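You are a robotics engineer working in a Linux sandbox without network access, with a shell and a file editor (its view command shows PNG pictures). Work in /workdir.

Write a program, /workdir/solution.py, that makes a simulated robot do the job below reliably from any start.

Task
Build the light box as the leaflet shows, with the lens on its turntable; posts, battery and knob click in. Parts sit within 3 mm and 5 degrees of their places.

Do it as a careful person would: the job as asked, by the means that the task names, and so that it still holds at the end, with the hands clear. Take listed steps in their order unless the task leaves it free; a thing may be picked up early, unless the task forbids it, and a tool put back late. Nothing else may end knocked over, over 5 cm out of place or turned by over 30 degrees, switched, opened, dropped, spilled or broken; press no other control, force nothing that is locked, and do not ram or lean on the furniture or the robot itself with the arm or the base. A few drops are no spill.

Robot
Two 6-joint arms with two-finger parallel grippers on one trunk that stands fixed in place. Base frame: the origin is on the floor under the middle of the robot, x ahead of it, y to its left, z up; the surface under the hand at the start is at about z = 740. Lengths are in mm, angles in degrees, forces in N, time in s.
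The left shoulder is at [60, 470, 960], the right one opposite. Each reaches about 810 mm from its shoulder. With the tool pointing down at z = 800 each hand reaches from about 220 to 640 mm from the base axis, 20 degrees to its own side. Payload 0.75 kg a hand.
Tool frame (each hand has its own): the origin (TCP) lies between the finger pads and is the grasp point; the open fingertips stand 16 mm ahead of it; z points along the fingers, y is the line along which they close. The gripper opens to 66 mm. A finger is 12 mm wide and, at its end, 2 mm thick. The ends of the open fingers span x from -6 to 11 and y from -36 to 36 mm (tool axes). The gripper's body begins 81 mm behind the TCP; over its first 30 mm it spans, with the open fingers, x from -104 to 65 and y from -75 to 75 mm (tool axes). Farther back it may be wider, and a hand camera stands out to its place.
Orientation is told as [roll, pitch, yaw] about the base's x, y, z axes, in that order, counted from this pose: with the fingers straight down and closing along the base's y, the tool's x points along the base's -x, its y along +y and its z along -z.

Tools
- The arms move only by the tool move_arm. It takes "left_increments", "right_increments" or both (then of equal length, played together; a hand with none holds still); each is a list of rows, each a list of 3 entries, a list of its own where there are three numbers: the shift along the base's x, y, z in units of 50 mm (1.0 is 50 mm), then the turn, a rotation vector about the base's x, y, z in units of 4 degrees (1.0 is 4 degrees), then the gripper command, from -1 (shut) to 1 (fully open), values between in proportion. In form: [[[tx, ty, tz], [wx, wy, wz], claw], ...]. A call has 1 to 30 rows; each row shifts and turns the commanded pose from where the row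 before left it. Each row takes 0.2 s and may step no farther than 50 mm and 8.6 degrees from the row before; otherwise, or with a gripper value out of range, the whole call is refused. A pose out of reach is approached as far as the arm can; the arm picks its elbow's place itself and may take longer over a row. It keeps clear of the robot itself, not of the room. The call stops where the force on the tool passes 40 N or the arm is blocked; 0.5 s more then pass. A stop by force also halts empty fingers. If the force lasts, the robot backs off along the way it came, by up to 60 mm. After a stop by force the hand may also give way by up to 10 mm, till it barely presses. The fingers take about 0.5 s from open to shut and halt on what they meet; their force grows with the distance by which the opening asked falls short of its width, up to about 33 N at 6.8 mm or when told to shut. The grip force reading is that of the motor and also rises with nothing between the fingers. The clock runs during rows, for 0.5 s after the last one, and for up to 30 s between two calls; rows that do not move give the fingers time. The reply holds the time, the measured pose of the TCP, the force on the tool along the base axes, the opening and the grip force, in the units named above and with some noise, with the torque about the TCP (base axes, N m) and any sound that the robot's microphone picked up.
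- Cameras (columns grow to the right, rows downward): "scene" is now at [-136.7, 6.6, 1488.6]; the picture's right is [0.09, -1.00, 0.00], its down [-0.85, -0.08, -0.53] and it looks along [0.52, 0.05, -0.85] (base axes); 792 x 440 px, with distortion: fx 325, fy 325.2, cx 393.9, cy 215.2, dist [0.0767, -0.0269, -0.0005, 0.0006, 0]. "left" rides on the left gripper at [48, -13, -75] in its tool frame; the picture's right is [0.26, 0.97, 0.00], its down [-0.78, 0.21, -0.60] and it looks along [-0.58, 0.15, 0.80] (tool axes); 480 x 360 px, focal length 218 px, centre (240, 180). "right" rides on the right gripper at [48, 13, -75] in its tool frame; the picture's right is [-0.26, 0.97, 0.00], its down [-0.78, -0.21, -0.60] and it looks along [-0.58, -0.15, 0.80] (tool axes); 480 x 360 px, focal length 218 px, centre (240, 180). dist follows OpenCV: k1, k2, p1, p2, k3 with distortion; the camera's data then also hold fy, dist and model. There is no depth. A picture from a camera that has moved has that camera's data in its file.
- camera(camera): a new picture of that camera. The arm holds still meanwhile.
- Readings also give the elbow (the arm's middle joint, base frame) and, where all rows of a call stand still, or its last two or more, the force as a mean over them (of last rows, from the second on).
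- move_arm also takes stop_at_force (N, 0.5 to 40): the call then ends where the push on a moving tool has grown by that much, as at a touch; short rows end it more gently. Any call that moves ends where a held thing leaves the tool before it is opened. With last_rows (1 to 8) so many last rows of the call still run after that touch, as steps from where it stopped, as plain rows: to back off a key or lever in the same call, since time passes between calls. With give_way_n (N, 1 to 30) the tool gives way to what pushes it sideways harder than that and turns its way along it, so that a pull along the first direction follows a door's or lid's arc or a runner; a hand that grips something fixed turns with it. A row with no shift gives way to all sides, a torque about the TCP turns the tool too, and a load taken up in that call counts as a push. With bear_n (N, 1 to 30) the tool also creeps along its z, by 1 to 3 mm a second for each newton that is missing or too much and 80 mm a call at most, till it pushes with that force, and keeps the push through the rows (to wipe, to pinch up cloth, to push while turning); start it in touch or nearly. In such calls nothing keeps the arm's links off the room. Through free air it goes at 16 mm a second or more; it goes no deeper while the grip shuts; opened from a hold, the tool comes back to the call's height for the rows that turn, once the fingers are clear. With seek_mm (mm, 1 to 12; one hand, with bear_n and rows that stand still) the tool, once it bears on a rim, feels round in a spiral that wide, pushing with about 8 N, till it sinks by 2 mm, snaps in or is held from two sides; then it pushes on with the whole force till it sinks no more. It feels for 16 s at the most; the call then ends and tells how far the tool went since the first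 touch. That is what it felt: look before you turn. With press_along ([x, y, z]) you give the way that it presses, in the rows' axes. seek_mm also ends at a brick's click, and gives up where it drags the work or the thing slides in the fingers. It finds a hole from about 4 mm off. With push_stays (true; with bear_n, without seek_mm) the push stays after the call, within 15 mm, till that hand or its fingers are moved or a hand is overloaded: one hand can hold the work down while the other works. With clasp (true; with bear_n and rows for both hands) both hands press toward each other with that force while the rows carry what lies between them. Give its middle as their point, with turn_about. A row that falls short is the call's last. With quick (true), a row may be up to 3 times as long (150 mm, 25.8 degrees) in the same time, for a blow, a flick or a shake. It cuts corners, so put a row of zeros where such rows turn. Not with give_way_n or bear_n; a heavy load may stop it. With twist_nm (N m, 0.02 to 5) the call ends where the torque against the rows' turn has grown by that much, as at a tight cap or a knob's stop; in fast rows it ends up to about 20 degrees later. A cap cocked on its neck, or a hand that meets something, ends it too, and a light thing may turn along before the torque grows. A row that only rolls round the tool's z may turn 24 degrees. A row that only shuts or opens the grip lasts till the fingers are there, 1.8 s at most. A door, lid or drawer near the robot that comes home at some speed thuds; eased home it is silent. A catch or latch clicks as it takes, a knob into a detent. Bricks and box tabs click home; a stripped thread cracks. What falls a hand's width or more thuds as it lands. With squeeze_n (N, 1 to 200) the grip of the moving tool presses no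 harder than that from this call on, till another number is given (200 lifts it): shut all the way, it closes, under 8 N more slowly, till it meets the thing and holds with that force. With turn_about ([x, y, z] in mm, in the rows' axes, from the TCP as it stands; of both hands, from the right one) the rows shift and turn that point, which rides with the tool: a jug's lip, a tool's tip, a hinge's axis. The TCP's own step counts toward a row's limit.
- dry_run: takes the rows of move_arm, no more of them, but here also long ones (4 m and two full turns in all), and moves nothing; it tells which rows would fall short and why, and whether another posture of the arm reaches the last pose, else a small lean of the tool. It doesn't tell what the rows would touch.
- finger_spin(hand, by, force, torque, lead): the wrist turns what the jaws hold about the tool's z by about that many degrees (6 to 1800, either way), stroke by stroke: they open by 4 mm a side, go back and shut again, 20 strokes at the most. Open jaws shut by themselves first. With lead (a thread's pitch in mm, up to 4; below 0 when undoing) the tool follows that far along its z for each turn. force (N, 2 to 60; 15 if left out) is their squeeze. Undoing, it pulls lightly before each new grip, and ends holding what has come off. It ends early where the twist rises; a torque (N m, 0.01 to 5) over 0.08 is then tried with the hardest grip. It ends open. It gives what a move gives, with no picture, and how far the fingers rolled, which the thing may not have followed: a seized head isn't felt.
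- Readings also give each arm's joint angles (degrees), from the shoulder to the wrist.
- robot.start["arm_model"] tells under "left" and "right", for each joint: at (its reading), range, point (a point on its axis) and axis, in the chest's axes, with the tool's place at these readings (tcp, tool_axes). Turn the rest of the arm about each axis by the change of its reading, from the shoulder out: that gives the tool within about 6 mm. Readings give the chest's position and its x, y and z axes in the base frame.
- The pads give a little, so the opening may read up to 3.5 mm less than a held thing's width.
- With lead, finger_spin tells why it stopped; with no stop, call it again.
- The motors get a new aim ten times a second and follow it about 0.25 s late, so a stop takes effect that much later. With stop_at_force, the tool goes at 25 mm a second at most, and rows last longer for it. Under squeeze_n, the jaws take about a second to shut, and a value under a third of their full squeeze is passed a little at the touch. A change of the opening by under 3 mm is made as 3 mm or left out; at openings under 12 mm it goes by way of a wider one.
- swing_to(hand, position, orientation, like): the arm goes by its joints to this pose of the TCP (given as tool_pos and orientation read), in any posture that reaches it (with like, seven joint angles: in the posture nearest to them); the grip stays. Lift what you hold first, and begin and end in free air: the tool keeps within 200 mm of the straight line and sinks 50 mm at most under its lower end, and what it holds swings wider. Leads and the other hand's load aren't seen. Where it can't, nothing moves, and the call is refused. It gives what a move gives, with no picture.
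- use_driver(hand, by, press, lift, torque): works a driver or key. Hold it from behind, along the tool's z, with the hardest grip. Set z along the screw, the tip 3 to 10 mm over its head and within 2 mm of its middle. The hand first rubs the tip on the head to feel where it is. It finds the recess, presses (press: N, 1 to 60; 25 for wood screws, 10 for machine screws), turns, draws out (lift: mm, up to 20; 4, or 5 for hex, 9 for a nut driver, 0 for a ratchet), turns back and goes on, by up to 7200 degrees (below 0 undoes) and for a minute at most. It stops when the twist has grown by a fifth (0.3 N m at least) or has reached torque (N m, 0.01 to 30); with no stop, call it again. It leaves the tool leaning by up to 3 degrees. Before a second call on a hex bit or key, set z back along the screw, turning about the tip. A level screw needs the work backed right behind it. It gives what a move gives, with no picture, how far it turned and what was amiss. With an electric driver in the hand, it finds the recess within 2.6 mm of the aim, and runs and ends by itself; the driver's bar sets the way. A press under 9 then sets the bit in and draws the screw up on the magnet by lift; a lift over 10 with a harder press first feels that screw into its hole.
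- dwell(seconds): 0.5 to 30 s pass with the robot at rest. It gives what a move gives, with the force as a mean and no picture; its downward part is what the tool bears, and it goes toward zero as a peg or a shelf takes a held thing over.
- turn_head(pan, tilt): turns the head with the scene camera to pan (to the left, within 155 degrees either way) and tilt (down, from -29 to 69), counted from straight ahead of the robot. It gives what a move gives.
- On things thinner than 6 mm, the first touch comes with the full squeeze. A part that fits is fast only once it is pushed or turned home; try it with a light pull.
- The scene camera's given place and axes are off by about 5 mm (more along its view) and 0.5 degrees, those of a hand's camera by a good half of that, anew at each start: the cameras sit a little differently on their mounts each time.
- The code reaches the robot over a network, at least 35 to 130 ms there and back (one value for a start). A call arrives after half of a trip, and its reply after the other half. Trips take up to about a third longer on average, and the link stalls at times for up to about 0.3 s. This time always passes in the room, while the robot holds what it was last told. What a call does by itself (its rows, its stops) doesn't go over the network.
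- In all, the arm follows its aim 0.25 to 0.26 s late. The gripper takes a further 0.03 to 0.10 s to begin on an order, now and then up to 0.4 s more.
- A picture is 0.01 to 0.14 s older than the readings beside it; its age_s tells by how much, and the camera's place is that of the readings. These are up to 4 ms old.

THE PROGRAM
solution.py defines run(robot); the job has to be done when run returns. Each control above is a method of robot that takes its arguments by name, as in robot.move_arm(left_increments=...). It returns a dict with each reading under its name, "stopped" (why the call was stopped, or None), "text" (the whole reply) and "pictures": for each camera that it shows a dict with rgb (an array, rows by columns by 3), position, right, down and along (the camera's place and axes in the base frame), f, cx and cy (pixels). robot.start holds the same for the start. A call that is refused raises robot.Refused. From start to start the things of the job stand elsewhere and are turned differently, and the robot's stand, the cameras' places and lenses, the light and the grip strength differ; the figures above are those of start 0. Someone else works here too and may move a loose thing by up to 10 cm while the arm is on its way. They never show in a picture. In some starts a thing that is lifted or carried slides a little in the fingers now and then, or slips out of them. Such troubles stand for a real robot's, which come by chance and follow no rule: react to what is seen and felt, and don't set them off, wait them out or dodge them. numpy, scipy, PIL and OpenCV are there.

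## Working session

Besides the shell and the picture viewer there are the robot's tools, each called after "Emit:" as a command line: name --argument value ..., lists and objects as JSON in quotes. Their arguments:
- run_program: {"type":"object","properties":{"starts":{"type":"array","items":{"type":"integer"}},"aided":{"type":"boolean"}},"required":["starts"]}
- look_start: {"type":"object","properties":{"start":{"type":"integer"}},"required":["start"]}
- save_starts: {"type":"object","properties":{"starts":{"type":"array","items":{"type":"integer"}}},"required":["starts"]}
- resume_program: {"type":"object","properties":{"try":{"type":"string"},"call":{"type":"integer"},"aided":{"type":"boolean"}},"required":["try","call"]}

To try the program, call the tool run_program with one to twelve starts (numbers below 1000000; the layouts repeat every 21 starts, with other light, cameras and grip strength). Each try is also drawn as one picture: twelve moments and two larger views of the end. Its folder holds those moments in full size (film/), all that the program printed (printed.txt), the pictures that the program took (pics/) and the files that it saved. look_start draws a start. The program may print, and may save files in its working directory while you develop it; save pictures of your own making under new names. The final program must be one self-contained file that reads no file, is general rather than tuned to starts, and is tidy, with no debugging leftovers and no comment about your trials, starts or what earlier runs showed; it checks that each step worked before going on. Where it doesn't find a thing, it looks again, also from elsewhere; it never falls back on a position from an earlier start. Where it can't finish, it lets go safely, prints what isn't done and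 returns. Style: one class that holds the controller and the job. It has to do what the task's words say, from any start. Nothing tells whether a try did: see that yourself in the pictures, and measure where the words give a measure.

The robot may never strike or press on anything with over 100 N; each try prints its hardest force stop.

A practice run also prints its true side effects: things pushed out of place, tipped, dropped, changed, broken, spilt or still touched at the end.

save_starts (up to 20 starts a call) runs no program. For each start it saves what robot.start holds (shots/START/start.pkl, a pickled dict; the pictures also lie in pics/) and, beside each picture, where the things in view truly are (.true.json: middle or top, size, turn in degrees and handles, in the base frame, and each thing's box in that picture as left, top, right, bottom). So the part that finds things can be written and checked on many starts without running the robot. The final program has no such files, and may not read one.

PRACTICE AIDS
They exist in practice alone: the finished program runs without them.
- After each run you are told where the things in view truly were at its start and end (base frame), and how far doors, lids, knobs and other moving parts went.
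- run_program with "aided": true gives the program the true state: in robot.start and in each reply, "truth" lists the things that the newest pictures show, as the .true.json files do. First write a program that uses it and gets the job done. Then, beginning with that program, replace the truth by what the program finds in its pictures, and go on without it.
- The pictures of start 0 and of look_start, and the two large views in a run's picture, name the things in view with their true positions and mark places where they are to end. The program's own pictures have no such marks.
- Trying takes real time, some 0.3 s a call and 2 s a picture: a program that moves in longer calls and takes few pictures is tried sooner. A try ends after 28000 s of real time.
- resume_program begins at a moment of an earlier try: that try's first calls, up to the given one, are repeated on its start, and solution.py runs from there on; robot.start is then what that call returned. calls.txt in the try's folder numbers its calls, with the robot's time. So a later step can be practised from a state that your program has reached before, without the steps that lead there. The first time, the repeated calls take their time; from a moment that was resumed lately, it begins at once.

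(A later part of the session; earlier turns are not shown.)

```bash
cd /workdir; cat src/7_job.py
```

```text
    # ------------------------------------------------------------ finding

    def survey(self):
        """Finds the deck and the parts, and learns the errors of arms and cameras."""
        for arm in self.arms:
            self.follow(arm, PARKED[None])
        self.find_deck()
        self.take_stock()
        for arm in self.arms:
            self.park(self.other(arm))
            self.calibrate(arm)

    def find_deck(self):
        """Finds the bright square of the deck with the head, wherever it stands."""
        poses = each(frame(grid(np.arange(320, 660, 6), np.arange(-300, 240, 6), [DECK_HEIGHT])), spin(Z, np.arange(-9, 10, 3)))
        border = rim(-110, 110, -110, 110, 0, step=30)
        before, cov = self.deck.T, self.cov.copy()
        for pan, tilt in ((0, 45), (10, 52), (-10, 40)):
            self.robot.turn_head(pan=pan, tilt=tilt)
            view = self.take_picture()
            brightness = cv2.GaussianBlur(view.image.mean(2), (0, 0), 1)
            inside, outside = (sample(brightness, project(view, put(inv(self.world(self.head)) @ poses, border[:, :3] + by * border[:, 9:12])))
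                               for by in (-7, 7))
            self.deck.T = poses[(np.clip(inside - outside, -20, 14) + inside / 25).mean(1).argmax()]
            self.doubt(self.deck, [8, 8, 1.5, 0.05, 0.05, 2], anew=True)
            if self.fit(view, self.deck, 0.6):
                self.board.T = self.deck.T
                self.cov[self.board.at] = self.cov[self.deck.at]
                self.cov[:, self.board.at] = self.cov[:, self.deck.at]
                return
        self.deck.T, self.cov = before, cov
        raise RuntimeError("the deck is not to be seen")

    def calibrate(self, arm):
        """Looks at the deck and the fingers from several sides."""
        sides, good = [], 0
        for nearest in (230, 200, 170, 170, 200, 230):
            spot = self.viewpoint(arm, put(self.deck.T, DECK_EDGES[::6, :3] + Z), unlike=sides, nearest=nearest, margin=50)
            self.travel(arm, spot.q)
            sides.append(spot.along)
            view = self.take_picture(arm)
            self.fit(view, arm.tool)
            self.mask_fingers(view)
            good += self.fit(view, self.deck, 0.6) > 0
            if good == 3:
                return
        raise RuntimeError(f"the {arm.name} camera doesn't see the deck")

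    def loose(self, sort):
        return [part for part in self.parts if part.kind is sort and part.place is None]

    def built(self, place):
        return next((part for part in self.parts if part.place is place), None)

    def forget(self, part):
        self.parts = [other for other in self.parts if other is not part]

    def missing(self, sort):
        return max(sum(other is sort for other, _ in STEPS) - sum(part.kind is sort for part in self.parts), 0)

    def spot(self, view, sort, spots=WORK_AREA, least=0.3):
        """Adds a part of a sort where a view shows one."""
        spots = spots[sum((norm(spots - place) < 30 for other, place in self.illusions if other is sort), 0 * spots[:, 0]) < 2]
        if sort.grooved or not len(spots):
            return None
        T, merit = self.detect_post(view, spots) if sort is POST else self.detect(view, sort, spots)
        if merit < least:
            return None
        if sort is POST:
            part = self.new_part(sort, T, FIXED)
            self.doubt(part, TOPPLED, frame(sort.middle))
            return part
        T, uneven = settled(sort, T, self.ground)
        part = self.new_part(sort, T, FIXED)
        part.lean = uneven * 7 * min(1, 40 / part.solids[0, 3:5].max())
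        spread = [7, 7, 0.4, 0.3, 0.3, 12] if sort is BATTERY else [4, 4, 0.4, 0.3, 0.3, 8 if len(sort.turns) < 9 else 0.1]
        self.doubt(part, spread + (len(sort.turns) < 9) * part.lean * LEAN, inv(T) @ frame(put(T, [sort.middle])[0]), anew=True)
        return part

    def take_stock(self):
        """Looks over the whole table with the head."""
        self.park(*[arm for arm in self.arms if arm.load is None])
        view = self.look()
        for sort in (LENS, BAR, BATTERY, KNOB, RAIL, TURNTABLE):
            for _ in range(self.missing(sort)):
                self.spot(view, sort)

    def inspect(self, points, *bodies, arms=None, sides=None, **wishes):
        """Has a free hand look at points from the best place for it, unlike the sides seen so far. Gives the view, if any."""
        sides = [] if sides is None else sides
        for _ in range(3 if len(points) else 0):
            spot = best_of(self.viewpoint(arm, points, unlike=sides, **wishes) for arm in arms or self.arms if arm.load is None)
            if spot is None:
                return None
            sides.append(spot.along)
            if (path := self.way_to(spot.arm, spot.q, (22, 14))) is not None:
                self.follow(spot.arm, path[1:])
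                self.set_gap(spot.arm, WIDEST)
                return self.look(spot.arm, *bodies)
        return None

    def outline(self, part):
        points = skin(part.solids[:1] + [0, 0, 0, 1.5, 1.5, 0, 0], 12)
        points = put(self.world(part), points[self.random.permutation(len(points))[:60]])
        return points[distance(points, self.room(part)) > -2] + 1.5 * Z

    def search(self, sort):
        """Looks for a missing part with the head, then from near by, first of all where it was let go. Tells whether it was found."""
        places, sides = SEARCH_PLACES[::-1 if sort is TURNTABLE or sort is LENS else 1], []
        if sort.name in self.released:
            last = self.released[sort.name]
            places = [last] * 3 + sorted(places, key=lambda place: norm(place - last))
        if sort.colour:
            self.take_stock()
        for place in [] if sort.grooved else places:
            if not self.missing(sort):
                break
            patch = grid(*[np.linspace(-1, 1, 5) * (100 if sort is POST else 60)] * 2, [0]) + np.r_[place, 0]
            patch[:, 2] = self.ground(patch) + 10
            if view := self.inspect(put(self.board.T, patch), sides=sides if place is places[0] else [], nearest=220 if sort is POST else 170):
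                self.spot(view, sort, WORK_AREA[norm(WORK_AREA - place) < 220])
        if not self.missing(sort):
            return True
        self.illusions = []
        for other, T in RACKED:
            if other is sort and all(norm((part.T - T)[:3, 3]) > 20 for part in self.loose(sort)):
                part = self.new_part(sort, T, [3, 3, 3, 2, 2, 4])
                part.racked, part.lean = True, 8
        return False

    def examine(self, part):
        """Measures a loose part from near by, from up to three sides, or gives it up as lost."""
        sort, sides, glimpsed = part.kind, [], False
        was = put(inv(self.board.T) @ self.world(part), [sort.middle])[0, :2]
        for least in (0.6, 0.55, 0.5):
            view = self.inspect(self.outline(part), sides=sides, nearest=110 + part.solids[0, 3:6].max() / 2)
            if view is None:
                break
            part.sure = (part.parent is self.deck or not sort.colour) and self.fit(view, part, least) > 0
            if not (part.sure or part.racked):
                self.forget(part)
                found = self.spot(view, sort, was + grid(*[np.arange(-24, 25, 1.5)] * 2), 0.5) if sort.colour else None
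                glimpsed |= found is not None
                found = found or self.spot(view, sort, was + grid(*[np.arange(-120, 121, 3)] * 2), 0.4)
                if found is None:
                    self.parts.append(part)
                    continue
                part = found
                if sort is BATTERY:
                    self.turn_battery(view, part)
                part.sure = self.fit(view, part, least) > 0
            if part.sure:
                return
        self.forget(part)
        self.illusions += [(sort, was)] * (1 if glimpsed else 2)

    def find(self, sort):
        """Makes sure of the loose parts of a sort."""
        for _ in range(5):
            found = not self.missing(sort) or self.search(sort)
            for part in self.loose(sort):
                if not part.sure:
                    self.examine(part)
            if not (found and self.missing(sort)):
                break
        if not self.loose(sort):
            raise RuntimeError(f"the {sort.name} is not to be found")

    # ------------------------------------------------------------ handling

    def holds(self, arm):
        return arm.gap > max(arm.width - 4.5, 0.6)

    def close_on(self, arm, part, grip, width):
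        """Closes a hand on a resting or held part."""
        def tool(back):
            return self.world(part) @ grip @ shift(z=-back)

        if not self.held(part):
            self.make_way(arm, [tool(0), tool(STAND_OFF), shift(z=part.kind.rise) @ tool(0)])
        self.set_gap(arm, opening(width))
        self.travel(arm, self.solve(arm, tool(STAND_OFF)))
        part.sure, was = False, part.T[:3, 3]
        seen = self.look(arm, part).met[0] > part.kind.convincing or self.setbacks > 1
        if part.parent is self.board and not part.fast and (not seen or norm(part.T[:3, 3] - was) > 6):
            raise RuntimeError(f"the {part.name} is not where it was")
        part.fast = False
        heading = tool(0)[:3, 2]
        self.slide(arm, tool(34))
        self.settle(arm, tool(22), heading, [PAD], (opening(width) - width) / 4)
        if self.steer(arm, tool(0), heading, [PAD])[0] @ heading > 4:
            self.slide(arm, tool(STAND_OFF), 0, 15)
            raise RuntimeError(f"the fingers met something on their way to the {part.name}")
        arm.width = width
        self.set_gap(arm, 0)
        if not self.holds(arm) or arm.gap > width + 2:
            self.let_go(arm)
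            raise RuntimeError(f"the fingers did not close on the {part.name}")
        part.sure = True

    def grasp(self, arm, part, grip, width):
        self.close_on(arm, part, grip, width)
        about = self.world(arm.tool) @ frame(PAD)
        seat = untwist(inv(about) @ self.world(part) @ grip @ frame(PAD)) * [1, 0, 1, 0, 1, 0]
        part.parent, part.T = arm.tool, frame(PAD) @ twist(seat) @ frame(-PAD) @ inv(grip)
        self.hang(part, arm.tool, [1.2, 0.3, 1.2, 0.6, 2, 0.6], about)
        arm.load = part

    def let_go(self, arm):
        """Opens a hand and draws it back along its fingers."""
        self.ease(arm)
        self.set_gap(arm, opening(arm.width))
        arm.load = None
        with suppress(RuntimeError):  # at the joints' limits the next route leads out
            self.slide(arm, self.aimed(arm) @ shift(z=-STAND_OFF), leeway=15)

    def put_down(self, arm, base, spread):
        part = arm.load
        self.hang(part, base, spread, frame(self.world(part)[:3, 3]))
        self.released[part.name] = put(inv(self.board.T) @ self.world(part), [part.kind.middle])[0, :2]
        self.let_go(arm)

    def abandon(self, arm):
        """Opens a hand whose load sticks or has slipped out. The part will be looked for where it was taken from."""
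        part = arm.load
        self.put_down(arm, self.board, FIXED)
        part.T, part.sure, part.lean = part.origin, False, 8
        self.doubt(part, [3, 3, 3, 2, 2, 4], anew=True)

    def check_load(self, arm, *watchers):
        """Measures how the load sits in the fingers. Tells whether it was seen."""
        part = arm.load
        if not self.holds(arm):
            raise RuntimeError(f"the {part.name} has slipped out")
        self.doubt(part, SLIDE, inv(part.T) @ frame(PAD))
        return any([self.look(watcher, part).met[0] for watcher in watchers or [arm]])

    def pick(self, plan):
        arm, part = plan.arm, plan.part
        part.origin = inv(self.board.T) @ self.world(part)
        self.grasp(arm, part, plan.grip, plan.width)
        start = self.world(arm.tool)
        with suppress(InterruptedError, RuntimeError):
            self.rise(arm, part.kind.rise)
        if (self.world(arm.tool) - start)[2, 3] < part.kind.rise - 15:
            self.abandon(arm)
            raise RuntimeError(f"the {part.name} did not come up")
        self.check_load(arm)

    def hand_over(self, arm, plan):
        part = arm.load
        self.travel(arm, self.solve(arm, plan.pose @ inv(part.T)))
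        self.check_load(arm)
        self.grasp(plan.taker, part, plan.grip, plan.width)
        self.let_go(arm)
        self.check_load(plan.taker)

    def set_down(self, arm, pose):
        def tool(height):
            return shift(z=height) @ pose @ inv(part.T)

        part = arm.load
        self.make_way(arm, [tool(30), tool(0), tool(0) @ shift(z=-STAND_OFF)])
        self.travel(arm, self.solve(arm, tool(max(30, part.kind.rise))))
        self.check_load(arm)
        self.slide(arm, tool(8))
        self.slide(arm, tool(-1.5), trust=0)
        self.put_down(arm, self.board, [2, 2, 1, 2, 2, 3])
        part.sure = bool(self.look(arm, part).met[0])

    def change_grip(self, arm, finals):
        part = arm.load
        plan = self.plan_change(arm, part, inv(part.T), arm.width, finals)
        plan = plan or self.plan_hand_over(arm, part, inv(part.T), arm.width, [part.kind.costs] * 2)
        if plan is None:
            raise RuntimeError(f"no way to take the {part.name} as it must be held")
        if plan.taker:
            self.hand_over(arm, plan)
        else:
            self.set_down(arm, plan.pose)

    # ------------------------------------------------------------ pushing far parts nearer

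    def within_reach(self, part):
        sort, T, room = part.kind, self.world(part), self.room_at_rest(part)
        return min(self.access(arm, sort, T, sort.grips, sort.widths, sort.rise, room, -1)[0].min() for arm in self.arms) < 6

    def push(self, arm, part, plan):
        """One stroke with the post that a hand holds."""
        def tool(pose, height):
            return shift(z=height) @ self.world(part) @ pose @ inv(stick.T)

        stick = arm.load
        tools = [tool(pose, height) for pose in (plan.start, plan.end) for height in (0, STICK_LIFT)]
        self.make_way(arm, tools)
        self.travel(arm, self.solve(arm, tools[1]))
        self.check_load(arm)
        self.inspect(np.vstack([self.outline(part)[:30], put(self.world(stick), POST.sights)]), part, stick,
                     arms=[self.other(arm)], others=self.sweep(arm, tools), nearest=170)
        self.slide(arm, tool(plan.start, 20), 0.8)
        self.slide(arm, tool(plan.start, 0), 0.5)
        part.sure = False
        self.slide(arm, tool(plan.end, 0), 0, 8)
        self.slide(arm, tool(plan.end @ frame(5 * unit((inv(plan.end) @ plan.start)[:3, 3])), STICK_LIFT), leeway=15)
        part.T = part.T @ plan.outcome

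    def rake(self, part):
        """Pushes a part that no hand can take to where one can. A post serves as a stick and goes back to its rack."""
        sort = part.kind
        self.find(POST)
        plan = best_of(self.plan_rake(arm, part) for arm in self.arms)
< truncated lines 312-399 >
...) @ ahead - 8, 0)
            swing = np.array([GYRATION**2, 0, 0, 0, 0, -aside / RAD]) / (GYRATION**2 + aside**2)
            self.deck.T = self.deck.T @ twist(gone * swing)
            self.doubt(self.deck, [2 + gone / 5, 2 + gone / 5, 0.1, 0.02, 0.02, 1 + gone / 8])
            self.ease(plan.arm)
            self.slide(plan.arm, frame(25 * Z - 20 * ahead) @ self.aimed(plan.arm), leeway=15)
            self.inspect(put(self.deck.T, grid([-112, -60, 0], [-112, 0, 112], [2])), nearest=220)
        raise RuntimeError("the deck does not slide back")

    def bring_tips(self, plan, gap, body):
        """Brings the fingertips over the place of a planned touch on a body, and corrects the plan by a look."""
        relative = inv(self.world(body)) @ plan.tool
        self.make_way(plan.arm, [plan.tool, shift(z=30) @ plan.tool])
        self.set_gap(plan.arm, gap)
        self.travel(plan.arm, self.solve(plan.arm, shift(z=20) @ plan.tool))
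        self.look(plan.arm, *[body] * (body is not self.deck))
        plan.tool = self.world(body) @ relative
        self.slide(plan.arm, shift(z=13) @ plan.tool)

    # ------------------------------------------------------------ building in

    def watch(self, arm, tools, sides):
        """Has the other hand look at where a load is about to go in. Tells whether it was seen."""
        part = arm.load
        under = [other for other in self.parts if other.kind is part.kind.under and other.place is not None]
        view = self.inspect(put(self.world(part), part.kind.sights), *under, part, arms=[self.other(arm)], sides=sides,
                            others=self.sweep(arm, tools), nearest=part.kind.nearest, slope=part.kind.slope)
        if view and not view.met[-1]:
            self.cov[part.at, part.at] += self.mishap(part) / 9
        return bool(view and view.met[-1])

    def stand_off(self, part, place):
        """How far each foot of a load is from where it belongs, in the axes of its place."""
        return put(inv(self.deck.T @ place) @ self.world(part), part.kind.feet) - part.kind.feet

    def height(self, part, place):
        return self.stand_off(part, place)[:, 2].max()

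    def line_up(self, arm, place, tool, watch):
        """Brings a hovering load square and close over its place."""
        part, sort = arm.load, arm.load.kind
        self.slide(arm, tool(sort.entry + 13))
        if not self.look(self.other(arm), part).met[0]:
            watch()
        for _ in range(3):
            if norm(np.ptp(self.stand_off(part, place)[:, :2], axis=0)) < 0.7 * sort.play:
                break
            self.slide(arm, tool(sort.entry + HOVER))
            self.slide(arm, tool(sort.entry + 13))
        self.settle(arm, tool(sort.entry + 3), -Z, put(part.T, sort.feet), 0.6 * sort.play)

    def lower(self, arm, place, tool, home, drop):
        """Takes a load down into its place, pushing where it sticks. Tells whether it got in."""
        part, sort, force = arm.load, arm.load.kind, 0
        for _ in range(24):
            before = self.height(part, place)
            if before < drop + (4 if sort.clicks or sort.grooved else 2):
                return True
            goal = max(before - np.clip(abs(sort.entry - 1.5 - before), 6, 40), drop - 1)
            if force:
                self.bear_down(arm, tool(before), force)
            else:
                self.steer(arm, tool(goal), -Z, put(part.T, sort.feet))
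            if len(sort.feet) > 1 and sort.entry - 8 < before < sort.entry + 3:
                self.check_load(arm, self.other(arm))
            gone = before - self.height(part, place)
            force = 0 if gone > (1.2 if force else 0.35 * (before - goal)) else force + 6
            if force > (12 if before < sort.entry - 6 else sort.shove):
                return before < np.clip(sort.entry - 6, 4, 70 if home else 10)
        return False

    def seat(self, arm, place, tool, home, watch):
        """Gives a lowered load the last push. Tells whether it is safe to let go."""
        part, sort = arm.load, arm.load.kind
        if sort.clicks and home:
            self.press(arm, tool(1), (14, 22, 29))
        elif not sort.grooved and self.height(part, place) < 4:
            self.steer(arm, tool(-2), -Z, put(part.T, sort.feet))
        if self.clicked or sort.grooved:
            return True
        self.ease(arm)
        seen = self.check_load(arm, self.other(arm)) or watch() or len(sort.feet) == 1
        aside = np.abs(self.stand_off(part, place)[:, :2]).max()
        return seen and aside < sort.play + 3 * (sort.entry > 0) and self.height(part, place) < max(sort.entry - 5, 3)

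    def press(self, arm, tool, forces):
        """Pushes down, harder each time, till there is a click."""
        for force in forces:
            if self.clicked or self.bear_down(arm, tool, force) or self.world(arm.tool)[2, 3] < tool[2, 3] - 7:
                break
        self.doubt(self.deck, [0.7, 0.7, 0.01, 0.01, 0.01, 0.2])

    def press_top(self, part):
        """Presses a part home with the fingertips; they stand on both sides of a post's pin."""
        gap, top = (10 if part.kind is POST else 0), 2 * part.kind.middle
        plan = self.plan_touch(put(self.world(part), [top])[0] + 14 * Z, gap, -14 * Z, -Z)
        plan.tool = shift(z=-14) @ plan.tool
        self.bring_tips(plan, gap, part)
        self.settle(plan.arm, shift(z=3) @ plan.tool, -Z, [TIP], 1.2)
        self.steer(plan.arm, plan.tool, -Z, [TIP])
        self.press(plan.arm, plan.tool, (14, 26, 34, 40, 48))
        self.ease(plan.arm)
        self.rise(plan.arm, 30)

    def insert(self, arm, place, grip, home, drop):
        """Lowers a load into a place, which is its home or else its rack, and lets go within a drop of the bottom."""
        part, sort, watcher = arm.load, arm.load.kind, self.other(arm)
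        turn = min(sort.turns, key=lambda turn: norm(untwist(inv(self.deck.T @ place @ turn @ inv(part.T)) @ grip)))

        def tool(height):
            return shift(z=height) @ self.deck.T @ place @ turn @ inv(part.T)

        def watch():
            return self.watch(arm, tools, sides)

        hover = sort.entry + HOVER
        tools = [tool(hover), tool(hover / 2), tool(drop), tool(drop) @ shift(z=-STAND_OFF)]
        self.make_way(arm, tools)
        self.travel(arm, self.solve(arm, tool(hover)))
        self.check_load(arm)
        self.clicked, sides = False, [unit(self.world(part)[:3, 3] - self.world(arm.camera)[:3, 3])]
        for attempt in range(10 if sort.grooved else 5):
            for views in range(3):
                if self.uncertainty(part) > sort.play / 3 or views == attempt % 2 == 0:
                    watch()
            self.line_up(arm, place @ turn, tool, watch)
            with suppress(InterruptedError):
                if self.lower(arm, place @ turn, tool, home, drop) and self.seat(arm, place @ turn, tool, home, watch):
                    break
            if self.clicked:
                break
            self.ease(arm)
            self.rise(arm, hover - 2 - self.stand_off(part, place @ turn)[:, 2].min())
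            self.doubt(self.deck, [0.7, 0.7, 0.01, 0.01, 0.01, 0.15])
            self.check_load(arm, arm, watcher)
        else:
            raise RuntimeError(f"the {sort.name} does not go in")
        self.put_down(arm, self.deck if home else self.board, [1.2, 1.2, 1.5, 0.8, 0.8, 1])
        if not home:
            part.T, part.fast = part.origin, True
        elif sort.entry:
            part.T = place @ turn
        else:
            part.T = shift(*(part.T - place)[:2, 3]) @ place
            self.doubt(part, [3, 3, 0.4, 0.2, 0.2, 0.1], anew=True)

    def miss(self, part, place):
        """How far a part lies from a place: on the level, upward, and turned. And the place's like turn for it."""
        sort = part.kind
        errors = untwist(frame(-sort.middle) @ inv(place @ sort.turns) @ part.T @ frame(sort.middle))
        best = norm(errors[:, 3:]).argmin()
        error = errors[best]
        return np.array([norm(error[:2]), error[2], norm(error[3:5] if len(sort.turns) > 9 else error[3:])]), place @ sort.turns[best]

    def measure(self, part):
        """Fits a part from where the hands stand, else from a better place."""
        part.sure, sides = any([self.look(arm, part).met[0] for arm in self.arms]), []
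        for _ in range(3):
            if not part.sure and (view := self.inspect(self.outline(part), part, sides=sides, nearest=part.kind.nearest, slope=part.kind.slope)):
                part.sure = bool(view.met[0])

    def confirm(self, part, place):
        """Books a part that was let go as built in, if it is: it has clicked, has been felt to run down its grooves, or is
        seen in place. One that has not clicked yet is pressed home first."""
        sort = part.kind
        if sort.clicks and not self.clicked:
            self.measure(part)
            if (self.miss(part, place)[0] < [3, 7, 6]).all():
                self.press_top(part)
                self.doubt(part, [0.3, 0.3, 1.5, 0.3, 0.3, 0.3])
        if not (self.clicked or sort.grooved):
            self.measure(part)
        miss, exact = self.miss(part, place)
        if self.clicked or sort.grooved or sort.clicks and part.sure and (miss < [2, 0.8, 3]).all():
            part.T, part.fast = exact, True
            self.doubt(part, [0.2, 0.2, 0.2, 0.1, 0.1, 0.3], anew=True)
        elif sort.clicks or not part.sure or (miss > [min(1.5 + 0.4 * self.setbacks + sort.entry, 2.9), 2.9, 4]).any():
            raise RuntimeError(f"the {part.name} is not home")
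        part.place = place

    def holder(self):
        return next((arm for arm in self.arms if arm.load), None)

    def deliver(self, place, home=True):
        """Puts the load into a place if the grip allows it, and tells so; else changes the grip."""
        arm = self.holder()
        part, sort = arm.load, arm.load.kind
        for drop in sort.drops if home else [0]:
            cost, tool = self.access(arm, sort, shift(z=drop) @ self.deck.T @ place, inv(part.T)[None], arm.width,
                                     sort.entry + HOVER - drop, self.room(part), leeway=2)
            if cost[0] < 12:
                self.insert(arm, place, tool[0], home, drop)
                return True
        self.change_grip(arm, self.final_grips(part, place))
        return False

    def put_back(self):
        """Returns a load to where it was taken from."""
        for _ in range(3):
            arm = self.holder()
            if arm and not arm.load.racked:
                self.set_down(arm, self.board.T @ arm.load.origin)
            elif arm:
                self.deliver(inv(self.deck.T) @ self.board.T @ arm.load.origin, home=False)

    def step(self, sort, place):
        """One step of the leaflet."""
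        if self.holder() and (self.holder().load.kind is not sort or sort.colour and self.setbacks % 3 == 2):
            self.put_back()
        if sort is LENS and not self.holder():
            self.draw_deck(HANDY_DECK)
        for _ in range(6):
            if self.holder():
                part = self.holder().load
                if self.deliver(place):
                    return self.confirm(part, place)
            else:
                self.find(sort)
                parts = self.loose(sort)
                parts = [part for part in parts if norm((self.world(part) - self.deck.T @ place)[:2, 3]) < 25] or parts
                finals = self.final_grips(parts[0], place)
                strays, racked = ([part for part in parts if part.racked == flag] for flag in (False, True))
                if plan := self.plan_fetch(strays, finals) or self.plan_fetch(racked, finals):
                    self.pick(plan)
                elif sort.set_down:
                    self.rake(parts[0])
                else:
                    parts[0].sure = False
                    break
        raise RuntimeError(f"the {sort.name} can't be brought to its place")

    def recover(self):
        """After trouble: finds out what the hands still hold, and gets them clear."""
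        for arm in self.arms:
            self.rest(arm)
            part = arm.load
            if part and part.parent is not arm.tool:
                self.let_go(arm)
            elif part and not self.holds(arm):
                self.abandon(arm)
            elif part:
                heights = np.arange(0, 161, 10)
                q = self.solve(arm, shift(z=heights) @ self.aimed(arm))
                if height := heights[(self.clearance(arm, q, arm.gap, self.room(part), part) > 3).argmax()]:
                    self.rise(arm, height)

    def persist(self, action, *arguments, tries=7):
        """Tries an action till it works. Tells whether it did."""
        for self.setbacks in range(tries):
            try:
                if self.setbacks:
                    self.recover()
                action(*arguments)
                return True
            except (RuntimeError, InterruptedError, self.robot.Refused) as trouble:
                print(f"Trouble: {trouble}.")
        return False

    def review(self):
        """Looks over the finished work and strikes off what has come out of place."""
        def astray(part):
            return (self.miss(part, part.place)[0] > [3, 3, 5]).any()

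        lying, sides, seen = [part for part in self.parts if part.place is not None and not part.fast], [], False
        for part in lying:
            self.doubt(part, [1, 1, 1, 0.5, 0.5, 0.5])
        for _ in range(2):
            view = self.inspect(put(self.deck.T, grid([-95, 0, 95], [-85, 0, 85], [80, 170])), *lying, sides=sides, nearest=240)
            seen = seen | (np.array(view.met if view else [0] * len(lying)) > 0)
        for part, found in zip(lying, seen):
            if astray(part) or not found:
                part.T = self.miss(part, part.place)[1]
                self.doubt(part, [2, 2, 2, 1, 1, 1], anew=True)
                view = self.inspect(self.outline(part), part, nearest=part.kind.nearest)
                if view and view.met[0] and astray(part):
                    part.place = None

    def empty_hands(self):
        self.recover()
        self.put_back()

    def build(self):
        if self.persist(self.survey, tries=2):
            for _ in range(2):
                if not all(self.built(place) or self.persist(self.step, sort, place) for sort, place in STEPS):
                    break
                self.persist(self.review, tries=2)
                if all(self.built(place) for _, place in STEPS):
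                    break
            self.persist(self.empty_hands, tries=2)
            self.persist(self.return_deck, tries=2)
            self.persist(self.park, *self.arms, tries=2)
        undone = [sort.name for sort, place in STEPS if not self.built(place)]
        print("Not done: " + ", ".join(undone) + "." if undone else "The light box is built.")


def run(robot):
    LightBoxBuilder(robot).build()
```

```bash
cd /workdir; sed -n 305,402p src/7_job.py
```

```text
        part.T = part.T @ plan.outcome

    def rake(self, part):
        """Pushes a part that no hand can take to where one can. A post serves as a stick and goes back to its rack."""
        sort = part.kind
        self.find(POST)
        plan = best_of(self.plan_rake(arm, part) for arm in self.arms)
        if plan is None:
            part.sure = False
            self.draw_deck(NEAREST_DECK)
            raise RuntimeError(f"the {sort.name} is out of reach")
        arm = plan.arm
        self.pick(plan.fetch)
        if not plan.fetch.direct:
            self.change_grip(plan.fetch.arm, plan.finals)
        jammed = False
        for _ in range(16):
            plan = None if jammed else self.plan_push(arm, part)
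            if plan is None:
                break
            start = self.footing(part)[0]
            self.push(arm, part, plan)
            meant = norm((self.footing(part)[0] - start)[:2, 3])
            self.examine(part)
            if not self.loose(sort):  # the other hand can't see there
                self.parts, self.illusions = self.parts + [part], []
                break
            part = self.loose(sort)[0]
            if self.within_reach(part):
                break
            jammed = norm((self.footing(part)[0] - start)[:2, 3]) < meant / 3 - 3 and self.way_of_deck(NEAREST_DECK)[0] < -20
        self.put_back()
        if jammed:
            part.sure = False
            self.draw_deck(NEAREST_DECK)

    # ------------------------------------------------------------ sliding the deck

    def shove(self, arm, way, force):
        """Goes along a way with a force. Gives how far the hand got on the level."""
        start = self.world(arm.tool)
        with suppress(InterruptedError):
            self.follow(arm, self.straight(arm, frame(way) @ self.aimed(arm)), 0, force)
        arm.aim = arm.read
        return (self.world(arm.tool) - start)[:3, 3] * [1, 1, 0]

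    def way_of_deck(self, x):
        """How far the deck may still be drawn toward a nearer place."""
        draw = np.clip(self.board.T[0, 3] - x, 0, LONGEST_DRAW)
        return (self.board.T - self.deck.T)[:3, 3] * [1, 1, 0] - (draw if draw > 60 else min(draw, LEFT_MOVED - 6)) * X

    def draw_deck(self, x):
        """Draws the deck toward a nearer place by the turntable, which sits on its pin."""
        def way():
            return self.way_of_deck(x)

        if way()[0] > -20:
            return
        part = self.built(STEPS[0][1])
        tools = each(self.world(part) @ TURNTABLE.turns, TURNTABLE.grips)
        plan = self.plan_stroke(tools, np.resize(TURNTABLE.costs, len(tools)), 58, way(), self.room(part))
        if plan is None:
            raise RuntimeError("no hand can draw the deck")
        arm, force = plan.arm, 10
        self.make_way(arm, [plan.tool, frame(way()) @ plan.tool])
        self.close_on(arm, part, inv(self.world(part)) @ plan.tool, 58)
        try:
            for _ in range(8):
                before = way()
                if before[0] > -12:
                    break
                gone = self.shove(arm, before * min(0.7, 25 / norm(before)), force * unit(before) - 4 * Z)
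                self.deck.T = frame(gone) @ self.deck.T
                self.doubt(self.deck, [3, 3, 0.1, 0.02, 0.02, 1 + norm(gone) / 15])
                self.look(arm)
                force += 1.5 * (norm(before - way()) < 4)
        finally:
            self.let_go(arm)
        self.look(arm, part)

    def return_deck(self):
        """Walks the deck back toward its first place: a fingertip pushes at the end of its near side that lags."""
        for force in range(9, 17):
            moved = untwist(inv(self.board.T) @ self.deck.T)
            if norm(moved[:2]) < LEFT_MOVED or moved[0] > -25:
                return
            aside, ahead = np.copysign(70, moved[5]), self.deck.T[:3, 0]
            choices = grid([-aside / 3, -aside / 2], np.arange(30, 61, 7.5), np.arange(-90, 91, 30))
            tools = self.deck.T @ shift(-120, aside, -10) @ pointing(*choices.T) @ frame(-TIP)
            plan = self.plan_stroke(tools, np.zeros(len(tools)), 0, 24 * ahead, self.room(), [self.arms[int(aside < 0)]])
            if plan is None:
                break
            self.bring_tips(plan, 0, self.deck)
            self.slide(plan.arm, plan.tool, 0.5)
            gone = max(self.shove(plan.arm, 24 * ahead, force * ahead) @ ahead - 8, 0)
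            swing = np.array([GYRATION**2, 0, 0, 0, 0, -aside / RAD]) / (GYRATION**2 + aside**2)
            self.deck.T = self.deck.T @ twist(gone * swing)
            self.doubt(self.deck, [2 + gone / 5, 2 + gone / 5, 0.1, 0.02, 0.02, 1 + gone / 8])
```

```bash
cd /workdir; cat src/4_belief.py
```

```text
# ---------------------------------------------------------------- the job

DRIFT = [0.7, 0.7, 0.7, 0.15, 0.15, 0.15]  # what an arm's error changes by from posture to posture
SLIDE = np.array([1.5, 0.4, 1.5, 0.4, 1.5, 0.4])  # how a part may shift between the pads
KNOCK = np.array([6, 6, 0.01, 0.01, 0.01, 2])  # how a thing may shift on its support
LEAN = np.array([0, 0, 0.4, 1, 1, 0])  # how it may lie across a step, for each degree
TOPPLED = np.array([3, 3, 4, 3, 3, 8])  # how well a fallen post is known from one view
FIXED = [0.01] * 6


def strain(arm, q, leeway=0):
    """Cost of postures; infinite beyond the joints' limits."""
    q = q - arm.offset
    over = np.stack([(42 - q[..., 2]) / 10, (30 - q[..., 4]) / 8, (q[..., 4] - 105) / 8,
                     (np.abs(q[..., 3]) - 120) / 25, (np.abs(q[..., 5]) - 135) / 20], -1)
    allowed = ((q > LOWEST_JOINTS - leeway * SPARE) & (q < HIGHEST_JOINTS + leeway * SPARE)).all(-1)
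    return np.where(allowed, (np.maximum(over, 0)**2).sum(-1), np.inf)


def cheapest(costs, surcharge, chunk=48, patience=30):
    """Index and total of the least cost, working out the dear surcharge only where it can matter."""
    order = np.argsort(costs)[:np.isfinite(costs).sum()]
    best, least = None, np.inf
    for at in range(0, min(len(order), chunk * patience), chunk):
        some = order[at:at + chunk]
        if costs[some[0]] + 0.3 >= least:
            break
        totals = costs[some] + surcharge(some)
        if totals.min() < least:
            best, least = some[totals.argmin()], totals.min()
    return best, least


def best_of(plans):
    return min((plan for plan in plans if plan), key=lambda plan: plan.cost, default=None)


def apart(a, a_radii, b, b_radii):
    """The least gap between two sets of balls."""
    squares = dot(a, a)[..., :, None] + dot(b, b)[..., None, :] - 2 * a @ np.swapaxes(b, -1, -2)
    return (np.sqrt(np.maximum(squares, 0)) - a_radii[:, None] - b_radii).min((-1, -2))


def opening(width):
    return np.minimum(width + 16, WIDEST)


class LightBoxBuilder:
    """Sees, plans and moves. A step that goes wrong raises an error and is tried again."""

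    def __init__(self, robot):
        self.robot = robot
        self.random = np.random.default_rng(0)
        self.nodes, self.cov = [], np.zeros((0, 0))
        self.arms = [self.new_arm("left", -1), self.new_arm("right", 1)]
        self.neck = self.new_node("neck", None, frame(), FIXED)
        self.head = self.new_node("scene", self.neck, frame(), [5, 5, 8, 0.6, 0.6, 0.6])
        self.deck = self.new_node("deck", None, frame(), FIXED, edges=DECK_EDGES, solids=DECK_SOLIDS)
        self.board = self.new_node("board", None, frame(), FIXED, solids=BOARD_SOLIDS)
        self.parts, self.illusions, self.released = [], [], {}
        self.clicked, self.setbacks = False, 0
        for sort, T in RACKED:
            part = self.new_part(sort, T, [1, 0.7, 0.7, 0.7, 0.7, 2 if sort is POST else 0.5])
            part.sure = part.fast = part.racked = True
        self.take_readings(robot.start)
        for arm in self.arms:
            self.rest(arm)

    # ------------------------------------------------------------ what is where

    def new_node(self, name, parent, T, spread, **more):
        """A frame that hangs on another one and takes six numbers of the filter's state."""
        at = len(self.cov)
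        node = Record(name=name, parent=parent, T=T, at=slice(at, at + 6), arm=None, solids=None, tint=None, fast=False, lean=0)
        vars(node).update(more)
        self.cov = np.pad(self.cov, (0, 6))
        self.nodes.append(node)
        self.doubt(node, spread)
        return node

    def new_arm(self, name, side):
        arm = Record(name=name, side=side, offset=np.zeros(6), claw=1.0, load=None, width=0.0, hand=hand_balls(side))
        arm.hand[:, 3] += np.where(arm.hand[:, 4] == 0, 4, 1.2 - arm.hand[:, 2] / 40)
        arm.joints = self.new_node("joints", None, frame(), [1, 1, 1, 2.5, 2.5, 4], arm=arm)
        arm.flange = self.new_node("flange", arm.joints, frame(), [1.5, 1.5, 1.5, 0.3, 0.3, 0.3])
        arm.tool = self.new_node("fingers", arm.flange, frame(), DRIFT, edges=finger_edges(WIDEST), fast=True)
        arm.camera = self.new_node(name, arm.tool, camera_mount(side), [2.5, 2.5, 2.5, 0.3, 0.3, 0.3])
        return arm

    def new_part(self, sort, T, spread):
        part = self.new_node(sort.name, self.board, T, spread, kind=sort, edges=sort.edges, solids=sort.solids,
                             tint=sort.tint, place=None, sure=False, racked=False)
        self.parts.append(part)
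        return part

    def other(self, arm):
        return self.arms[arm is self.arms[0]]

    def held(self, body):
        return any(body.parent is arm.tool for arm in self.arms)

    def ground(self, points):
        """Height of table, board, rack or deck under points in the board's frame."""
        T = inv(self.deck.T) @ self.board.T
        return np.maximum(top_of(BOARD_SOLIDS, points), top_of(DECK_SOLIDS[:2], points[..., :2] @ T[:2, :2].T + T[:2, 3]))

    def posture(self, arm):
        return arm.read + arm.offset

    def world(self, node):
        if node.arm:
            return links(node.arm.side, self.posture(node.arm))[-1]
        return node.T if node.parent is None else self.world(node.parent) @ node.T

    def doubt(self, node, spread, about=frame(), anew=False):
        """Widens, or sets anew, the uncertainty of a node, by spreads along the axes of `about`."""
        if anew:
            self.cov[node.at], self.cov[:, node.at] = 0, 0
        carry = adjoint(about)
        self.cov[node.at, node.at] += carry @ np.diag(np.square(spread)) @ carry.T

    def hang(self, part, parent, spread, about):
        """Makes a part ride with another frame; `about` is given in the base frame."""
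        T = self.world(part)
        part.parent, part.T, part.fast, part.lean = parent, inv(self.world(parent)) @ T, False, 0
        self.doubt(part, spread, inv(T) @ about, anew=True)

    def influence(self, node, into):
        """How the filter's state moves a node, as a step of the frame `into`."""
        A = np.zeros((6, len(self.cov)))
        while node is not None:
            if node.arm:
                A[:, node.at] = joint_steps(node.arm.side, self.posture(node.arm), into)
            else:
                A[:, node.at] = adjoint(inv(into) @ self.world(node))
            node = node.parent
        return A

    def uncertainty(self, part):
        """How far a part's feet may lie from where they are thought to be over the deck; height counts half."""
        spreads = []
        for foot in frame(put(self.world(part), part.kind.feet)):
            A = (self.influence(part, foot) - self.influence(self.deck, foot))[:3] * [[1], [1], [0.5]]
            spreads.append(np.linalg.eigvalsh(A @ self.cov @ A.T)[-1])
        return np.sqrt(max(spreads))

    def correct(self, change):
        for node in self.nodes:
            if node.arm:
                node.arm.offset = node.arm.offset + change[node.at]
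            else:
                node.T = node.T @ twist(change[node.at])

    def take_readings(self, reply):
        for arm in self.arms:
            axes = Rotation.from_euler("xyz", reply[arm.name + "_orientation"], degrees=True).as_matrix()
            arm.read = joints_for(arm.side, frame(reply[arm.name + "_tool_pos"], axes) @ pointing(0, 0))
            arm.gap = reply[arm.name + "_finger_gap"]

    # ------------------------------------------------------------ seeing

    def take_picture(self, arm=None):
        """A view through a hand's camera, or through the head's."""
        camera = arm.camera if arm else self.head
        picture = self.robot.camera(camera=camera.name)["pictures"][camera.name]
        axes = np.array([picture["right"], picture["down"], picture["along"]]).T
        T = frame(picture["position"], Rotation.from_matrix(axes).as_matrix())
        view = Record(camera=camera, arm=arm, image=cv2.GaussianBlur(picture["rgb"].astype(np.float32), (0, 0), 0.6),
                      focal=np.array([picture["f"], picture.get("fy", picture["f"])]), dist=picture.get("dist"),
                      centre=np.array([picture["cx"], picture["cy"]]) - 0.5)
        view.free = np.pad(np.ones(np.subtract(view.image.shape[:2], 12), np.float32), 6)
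        if arm:
            arm.read = joints_for(arm.side, T @ inv(camera_mount(arm.side)))
        else:
            self.neck.T = T
        return view

    def look(self, arm=None, *bodies):
        """Takes a picture and fits the deck and some bodies to it. Gives the view with each body's share of edges met."""
        view = self.take_picture(arm)
        if arm:
            self.mask_fingers(view)
        self.doubt(self.deck, [0.15, 0.15, 0.001, 0.001, 0.001, 0.03])
        self.fit(view, self.deck, 0.55)
        view.met = [self.fit(view, body) for body in bodies]
        return view

    def mask_fingers(self, view):
        fingers = np.ones_like(view.free)
        for way in (-1, 1):
            corners = (np.vstack([FINGER, FINGER_ROOT]) + [0, view.arm.gap / 2, 0]) * [1, way, 1]
            blank_out(fingers, project(view, put(inv(view.camera.T), corners)))
        view.free *= cv2.erode(fingers, np.ones((7, 7)))

    def blockers(self, but=None):
        """Balls of the arms that may stand in a line of sight."""
        sets = [self.balls(arm, self.posture(arm), arm.gap) for arm in self.arms if arm is not but]
        return np.vstack([np.c_[centres, radii] for centres, radii in sets])

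    def edges_in_view(self, view, body, T):
        edges = body.edges[facing(inv(T)[:3, 3], body.edges)[0]]
        points = put(T, edges[:, :3])
        edges = edges[(points[:, 2] > 15) & (sample(view.free, project(view, points)) > 0.99)]
        if body.solids is not None:
            eye = self.world(view.camera)
            room = self.room(body, more=[(eye @ T, body.solids)] * (len(body.solids) > 1))
            edges = edges[~hidden(eye[:3, 3], put(eye @ T, edges[:, :3]), room, self.blockers(view.arm))]
        return edges

    def match(self, view, body, T, cov):
        """The step, within cov, that lays a body at T on its edges in a view, and how many of them it meets."""
        edges = self.edges_in_view(view, body, T)
        view.layers = np.dstack([view.image, likeness(view, body.tint) if body.tint in HUES else 0 * view.free])
        if len(edges) >= 12:
            step = search_edges(view, T, edges, body.tint, cov, self.random)
            edges = self.edges_in_view(view, body, T @ twist(step))
        if len(edges) >= 12:
            step, after, met = fit_edges(view, T, edges, body.tint, cov, step)
            if step @ np.linalg.solve(cov, step) < 45:
                return Record(step=step, cov=after, met=met, count=met * len(edges))
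        return Record(met=0.0, count=0)

    def mishap(self, body):
        """The covariance of a shift that a body may have suffered unnoticed."""
        if self.held(body):
            short = min(2, 40 / body.solids[0, 3:6].max())
            carry = adjoint(inv(body.T) @ frame(PAD)) * [7.5, 0.8, 7.5, 2 * short, max(7.5, 13 * short), 2 * short]
        else:
            carry = adjoint(frame(axes=body.T[:3, :3].T)) * (KNOCK + body.lean * LEAN)
        return carry @ carry.T

    def expect(self, view, body):
        """Where a body is thought to be before a camera, how the filter's state moves it there, and the covariance."""
        there = self.world(body)
        A = self.influence(body, there) - self.influence(view.camera, there)
        return inv(self.world(view.camera)) @ there, A, A @ self.cov @ A.T + 1e-6 * np.eye(6)

    def fit(self, view, body, least=0.45):
        """Corrects the state by a body's edges in a view, if enough of them are met. Gives their share, or 0."""
        T, A, cov = self.expect(view, body)
        match, bold, mishap = self.match(view, body, T, cov), None, self.mishap(body)
        if match.met < (0.66 if self.held(body) else 0.88) and not body.fast:
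            bold = self.match(view, body, T, cov + mishap)
            if bold.met > max(match.met + 0.1, 0.85 if body is self.deck else 0.6) and bold.count > max(match.count + 4, 25):
                self.cov[body.at, body.at] += mishap
                match, cov = bold, cov + mishap
        if match.met < least:
            return 0.0
        gain = np.linalg.solve(cov, A @ self.cov).T
        for _ in range(3):
            self.correct(gain @ untwist(inv(self.world(body)) @ self.world(view.camera) @ T @ twist(match.step)))
        self.cov -= gain @ (cov - match.cov) @ gain.T
        self.cov = (self.cov + self.cov.T) / 2
        if match is bold and self.held(body):
            self.cov[body.at, body.at] += mishap / 9
        return match.met

    def turn_battery(self, view, part):
        """Tells the battery's sides apart by its outline, its ends by the label and the seam, and its faces by the label."""
        def marks_seen(T):
            way = np.sign(inv(T)[1, 3])
            points = grid(np.arange(4, 60, 0.5), [13 * way], np.arange(-20, 21, 2))[:, ::-1]
            face = np.log(sample(view.image.min(2), project(view, put(T, points))) + 30).reshape(-1, 21)
            rows, white = np.median(face, 1), face > np.median(face) + 0.35
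            seam = max(abs(rows[k - 3] + rows[k + 3] - 2 * rows[k]) - abs(rows[k - 3] - rows[k + 3]) for k in range(19, 28))
            return 3 * (white[58:98].mean() - white[14:54].mean()) + min(seam, 0.2), white[58:98].mean() > 0.04, way

        middle, first, cov, choices = frame(part.kind.middle), part.T, self.cov.copy(), []
        for turn in middle @ spin(Y, [0, 90, 180, 270]) @ inv(middle):
            self.turn_over(part, turn)
            T, _, prior = self.expect(view, part)
            if (match := self.match(view, part, T, prior)).met:
                merit, labelled, way = marks_seen(T @ twist(match.step))
                face = spin(Z, 180 * (labelled == (way > 0)))
                choices.append(Record(cost=-match.met - merit, turn=turn @ face))
            part.T, self.cov = first, cov.copy()
        if choices:
            self.turn_over(part, best_of(choices).turn)

    def turn_over(self, part, turn):
        """Gives a part's frame another place in the part."""
        part.T, carry = part.T @ turn, adjoint(inv(turn))
        self.cov[part.at] = carry @ self.cov[part.at]
        self.cov[:, part.at] = self.cov[:, part.at] @ carry.T

    def unexplained(self, view):
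        """The pixels on which neither the robot nor a known raised thing lies."""
        mask, back = view.free.copy(), inv(self.world(view.camera))
        placed = [(self.world(part), part.solids) for part in self.parts]
        placed += [(base.T, base.solids[1:] * [1, 1, 0, 1, 1, 0, 1] + [0, 0, -8, 0, 0, 12, 0]) for base in (self.deck, self.board)]
        for T, solids in placed:
            for solid in solids:
                points = put(back @ T, skin([solid + [0, 0, 0, 2, 2, 1, 0]], max(solid[3:6]) / 2))
                if points[:, 2].min() > 10:
                    blank_out(mask, project(view, points))
        balls = self.blockers(view.arm)
        points = put(back, balls[:, :3])
        for pixel, depth, radius in zip(project(view, points), points[:, 2], balls[:, 3]):
            if depth > radius and norm(pixel) < 3000:
                cv2.circle(mask, pixel.round().astype(int), int(view.focal[0] * (radius + 8) / depth) + 1, 0, -1)
        return mask

    def detect(self, view, sort, spots):
        """The resting pose, at one of some spots of the board's frame, that best covers a patch of a part's colour."""
        to_camera = inv(self.world(view.camera)) @ self.board.T
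        spots = np.c_[spots, self.ground(spots)]
        view.span = int(np.clip(90 * view.focal[0] / np.median(norm(put(to_camera, spots))), 5, 200))
        mask = self.unexplained(view)
        layers = np.dstack([likeness(view, sort.colour) * mask, mask])
        best, most = None, 0.0
        for rest in sort.rests:
            solid = sort.solids[0]
            middle, floor = put(rest, [sort.middle])[0], put(rest, skin(sort.solids))[:, 2].min()
            rest = shift(-middle[0], -middle[1], -floor) @ rest
            body = put(rest, skin([solid - [0, 0, 0, 1.5, 1.5, 1.5, 0]], 5))
            inside, size = body[self.random.permutation(len(body))[:48]], np.abs(body[:, :2]).max()
            hull = circle(solid[3], 0)[::3, :3] if solid[6] else grid([-1, 1], [-1, 1], [0]) * solid[3:6]
            hull = put(rest, np.vstack([hull + solid[:3] + way * solid[5] * Z for way in (-1, 1)]))
            lit = sample(layers, project(view, put(to_camera, spots + body.mean(0))))[:, 0]
            near = spots[np.argsort(-lit)[:min(2500, (lit > 0.15).sum())]]
            for yaw in [0] if solid[6] and abs(rest[2, 2]) > 0.9 else np.arange(0, 180, 300 / (size + 10)):
                poses = to_camera @ frame(near) @ spin(Z, yaw)
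                within = sample(layers, project(view, put(poses, inside))).mean(1)
                around, shares = borders(project(view, put(poses, hull)), 1 + 4 * view.focal[0] / norm(poses[:, :3, 3]))
                without = (sample(layers, around) * shares[..., None]).sum((0, 2))
                merit = within[:, 0] / np.maximum(within[:, 1], 0.7) - without[:, 0] / np.maximum(without[:, 1], 0.3)
                if len(near) and merit.max() > most:
                    best, most = frame(near[merit.argmax()]) @ spin(Z, yaw) @ rest, merit.max()
        return best, most

    def fallen(self, spots, yaw):
        """The poses in which a post lies on the ground, or across its steps, with its middle over some spots."""
        along = np.arange(-75.0, 76, 10)
        heights = self.ground(spots[:, None] + along[:, None] * spin(Z, yaw)[:2, 0]) - 5 * (np.abs(along) > 70)
        slopes = (heights[:, None, 8:] - heights[:, :8, None]) / (along[8:] - along[:8, None])
        middles = (heights[:, None, 8:] - slopes * along[8:]).reshape(len(spots), -1)
        tilts = np.arctan(slopes.reshape(len(spots), -1)[np.arange(len(spots)), middles.argmax(1)]) / RAD
        return frame(np.c_[spots, middles.max(1) + 10]) @ spin(Z, yaw) @ spin(Y, 90 - tilts) @ frame(-POST.middle)

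    def detect_post(self, view, spots):
        """The pose of a fallen post near some spots. Its foot shows as a dark patch, round which its edges are tried."""
        to_camera = inv(self.world(view.camera)) @ self.board.T
        spots = WORK_AREA[(norm(WORK_AREA - spots.mean(0)) < 220) & (WORK_AREA[:, 0] < 200)]
        shade = np.dstack([np.log(view.image.mean(2) + 20), self.unexplained(view)])
        feet = to_camera @ frame(np.c_[spots, self.ground(spots) + 10])
        inner, outer = (sample(shade, project(view, put(feet, circle(radius, 0)[::2, :3]))) for radius in (4, 15))
        darkness = (np.percentile(outer[..., 0], 25, axis=1) - inner[..., 0].max(1)) * (inner[..., 1].min(1) > 0.99)
        view.layers, carry = np.dstack([view.image, 0 * view.free]), adjoint(frame(POST.middle)) * TOPPLED
        best, most = None, 0.0
        for _ in range(5):
            if darkness.max() < 0.12:
                break
            foot, choices = spots[darkness.argmax()], []
            darkness[norm(spots - foot) < 20] = 0
            for yaw in np.arange(0, 360, 2):
                poses = self.fallen(foot + put(spin(Z, yaw), grid(np.arange(69, 88, 3), np.arange(-8, 9, 2), [0]))[:, :2], yaw)
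                T = to_camera @ poses[len(poses) // 2]
                edges = POST.edges[facing(inv(T)[:3, 3], POST.edges)[0]]
                merit = agreement(view, to_camera @ poses, edges, *marks(view, T, edges, None)[1:], 1)
                choices.append(Record(cost=-merit.max(), T=poses[merit.argmax()]))
            T = best_of(choices).T
            match = self.match(view, POST, to_camera @ T, carry @ carry.T)
            if match.count > 60 and match.met - 0.35 > most:
                best, most = T @ twist(match.step), match.met - 0.35
        return best, most
```

```bash
cd /workdir/dev; cat all.sh; (OMP_NUM_THREADS=1 W=210 nohup ./all.sh > /tmp/all.out 2>&1 &) ; echo started
```

```text
#!/bin/bash
# all.sh [layouts]: mock on two cores
export OMP_NUM_THREADS=1 OPENBLAS_NUM_THREADS=1; L=(${@:-$(seq 0 20)}); h=$(( (${#L[@]}+1)/2 ))
python3 sim.py ${L[@]:0:h} > /tmp/a.txt 2>&1 & python3 sim.py ${L[@]:h} > /tmp/b.txt 2>&1; wait
cat /tmp/a.txt /tmp/b.txt | sed -E 's/## TROUBLE//g; s/The light box is built/OK/; s/## GAVE UP step/XX/g' | cut -c1-${W:-260}
started
```

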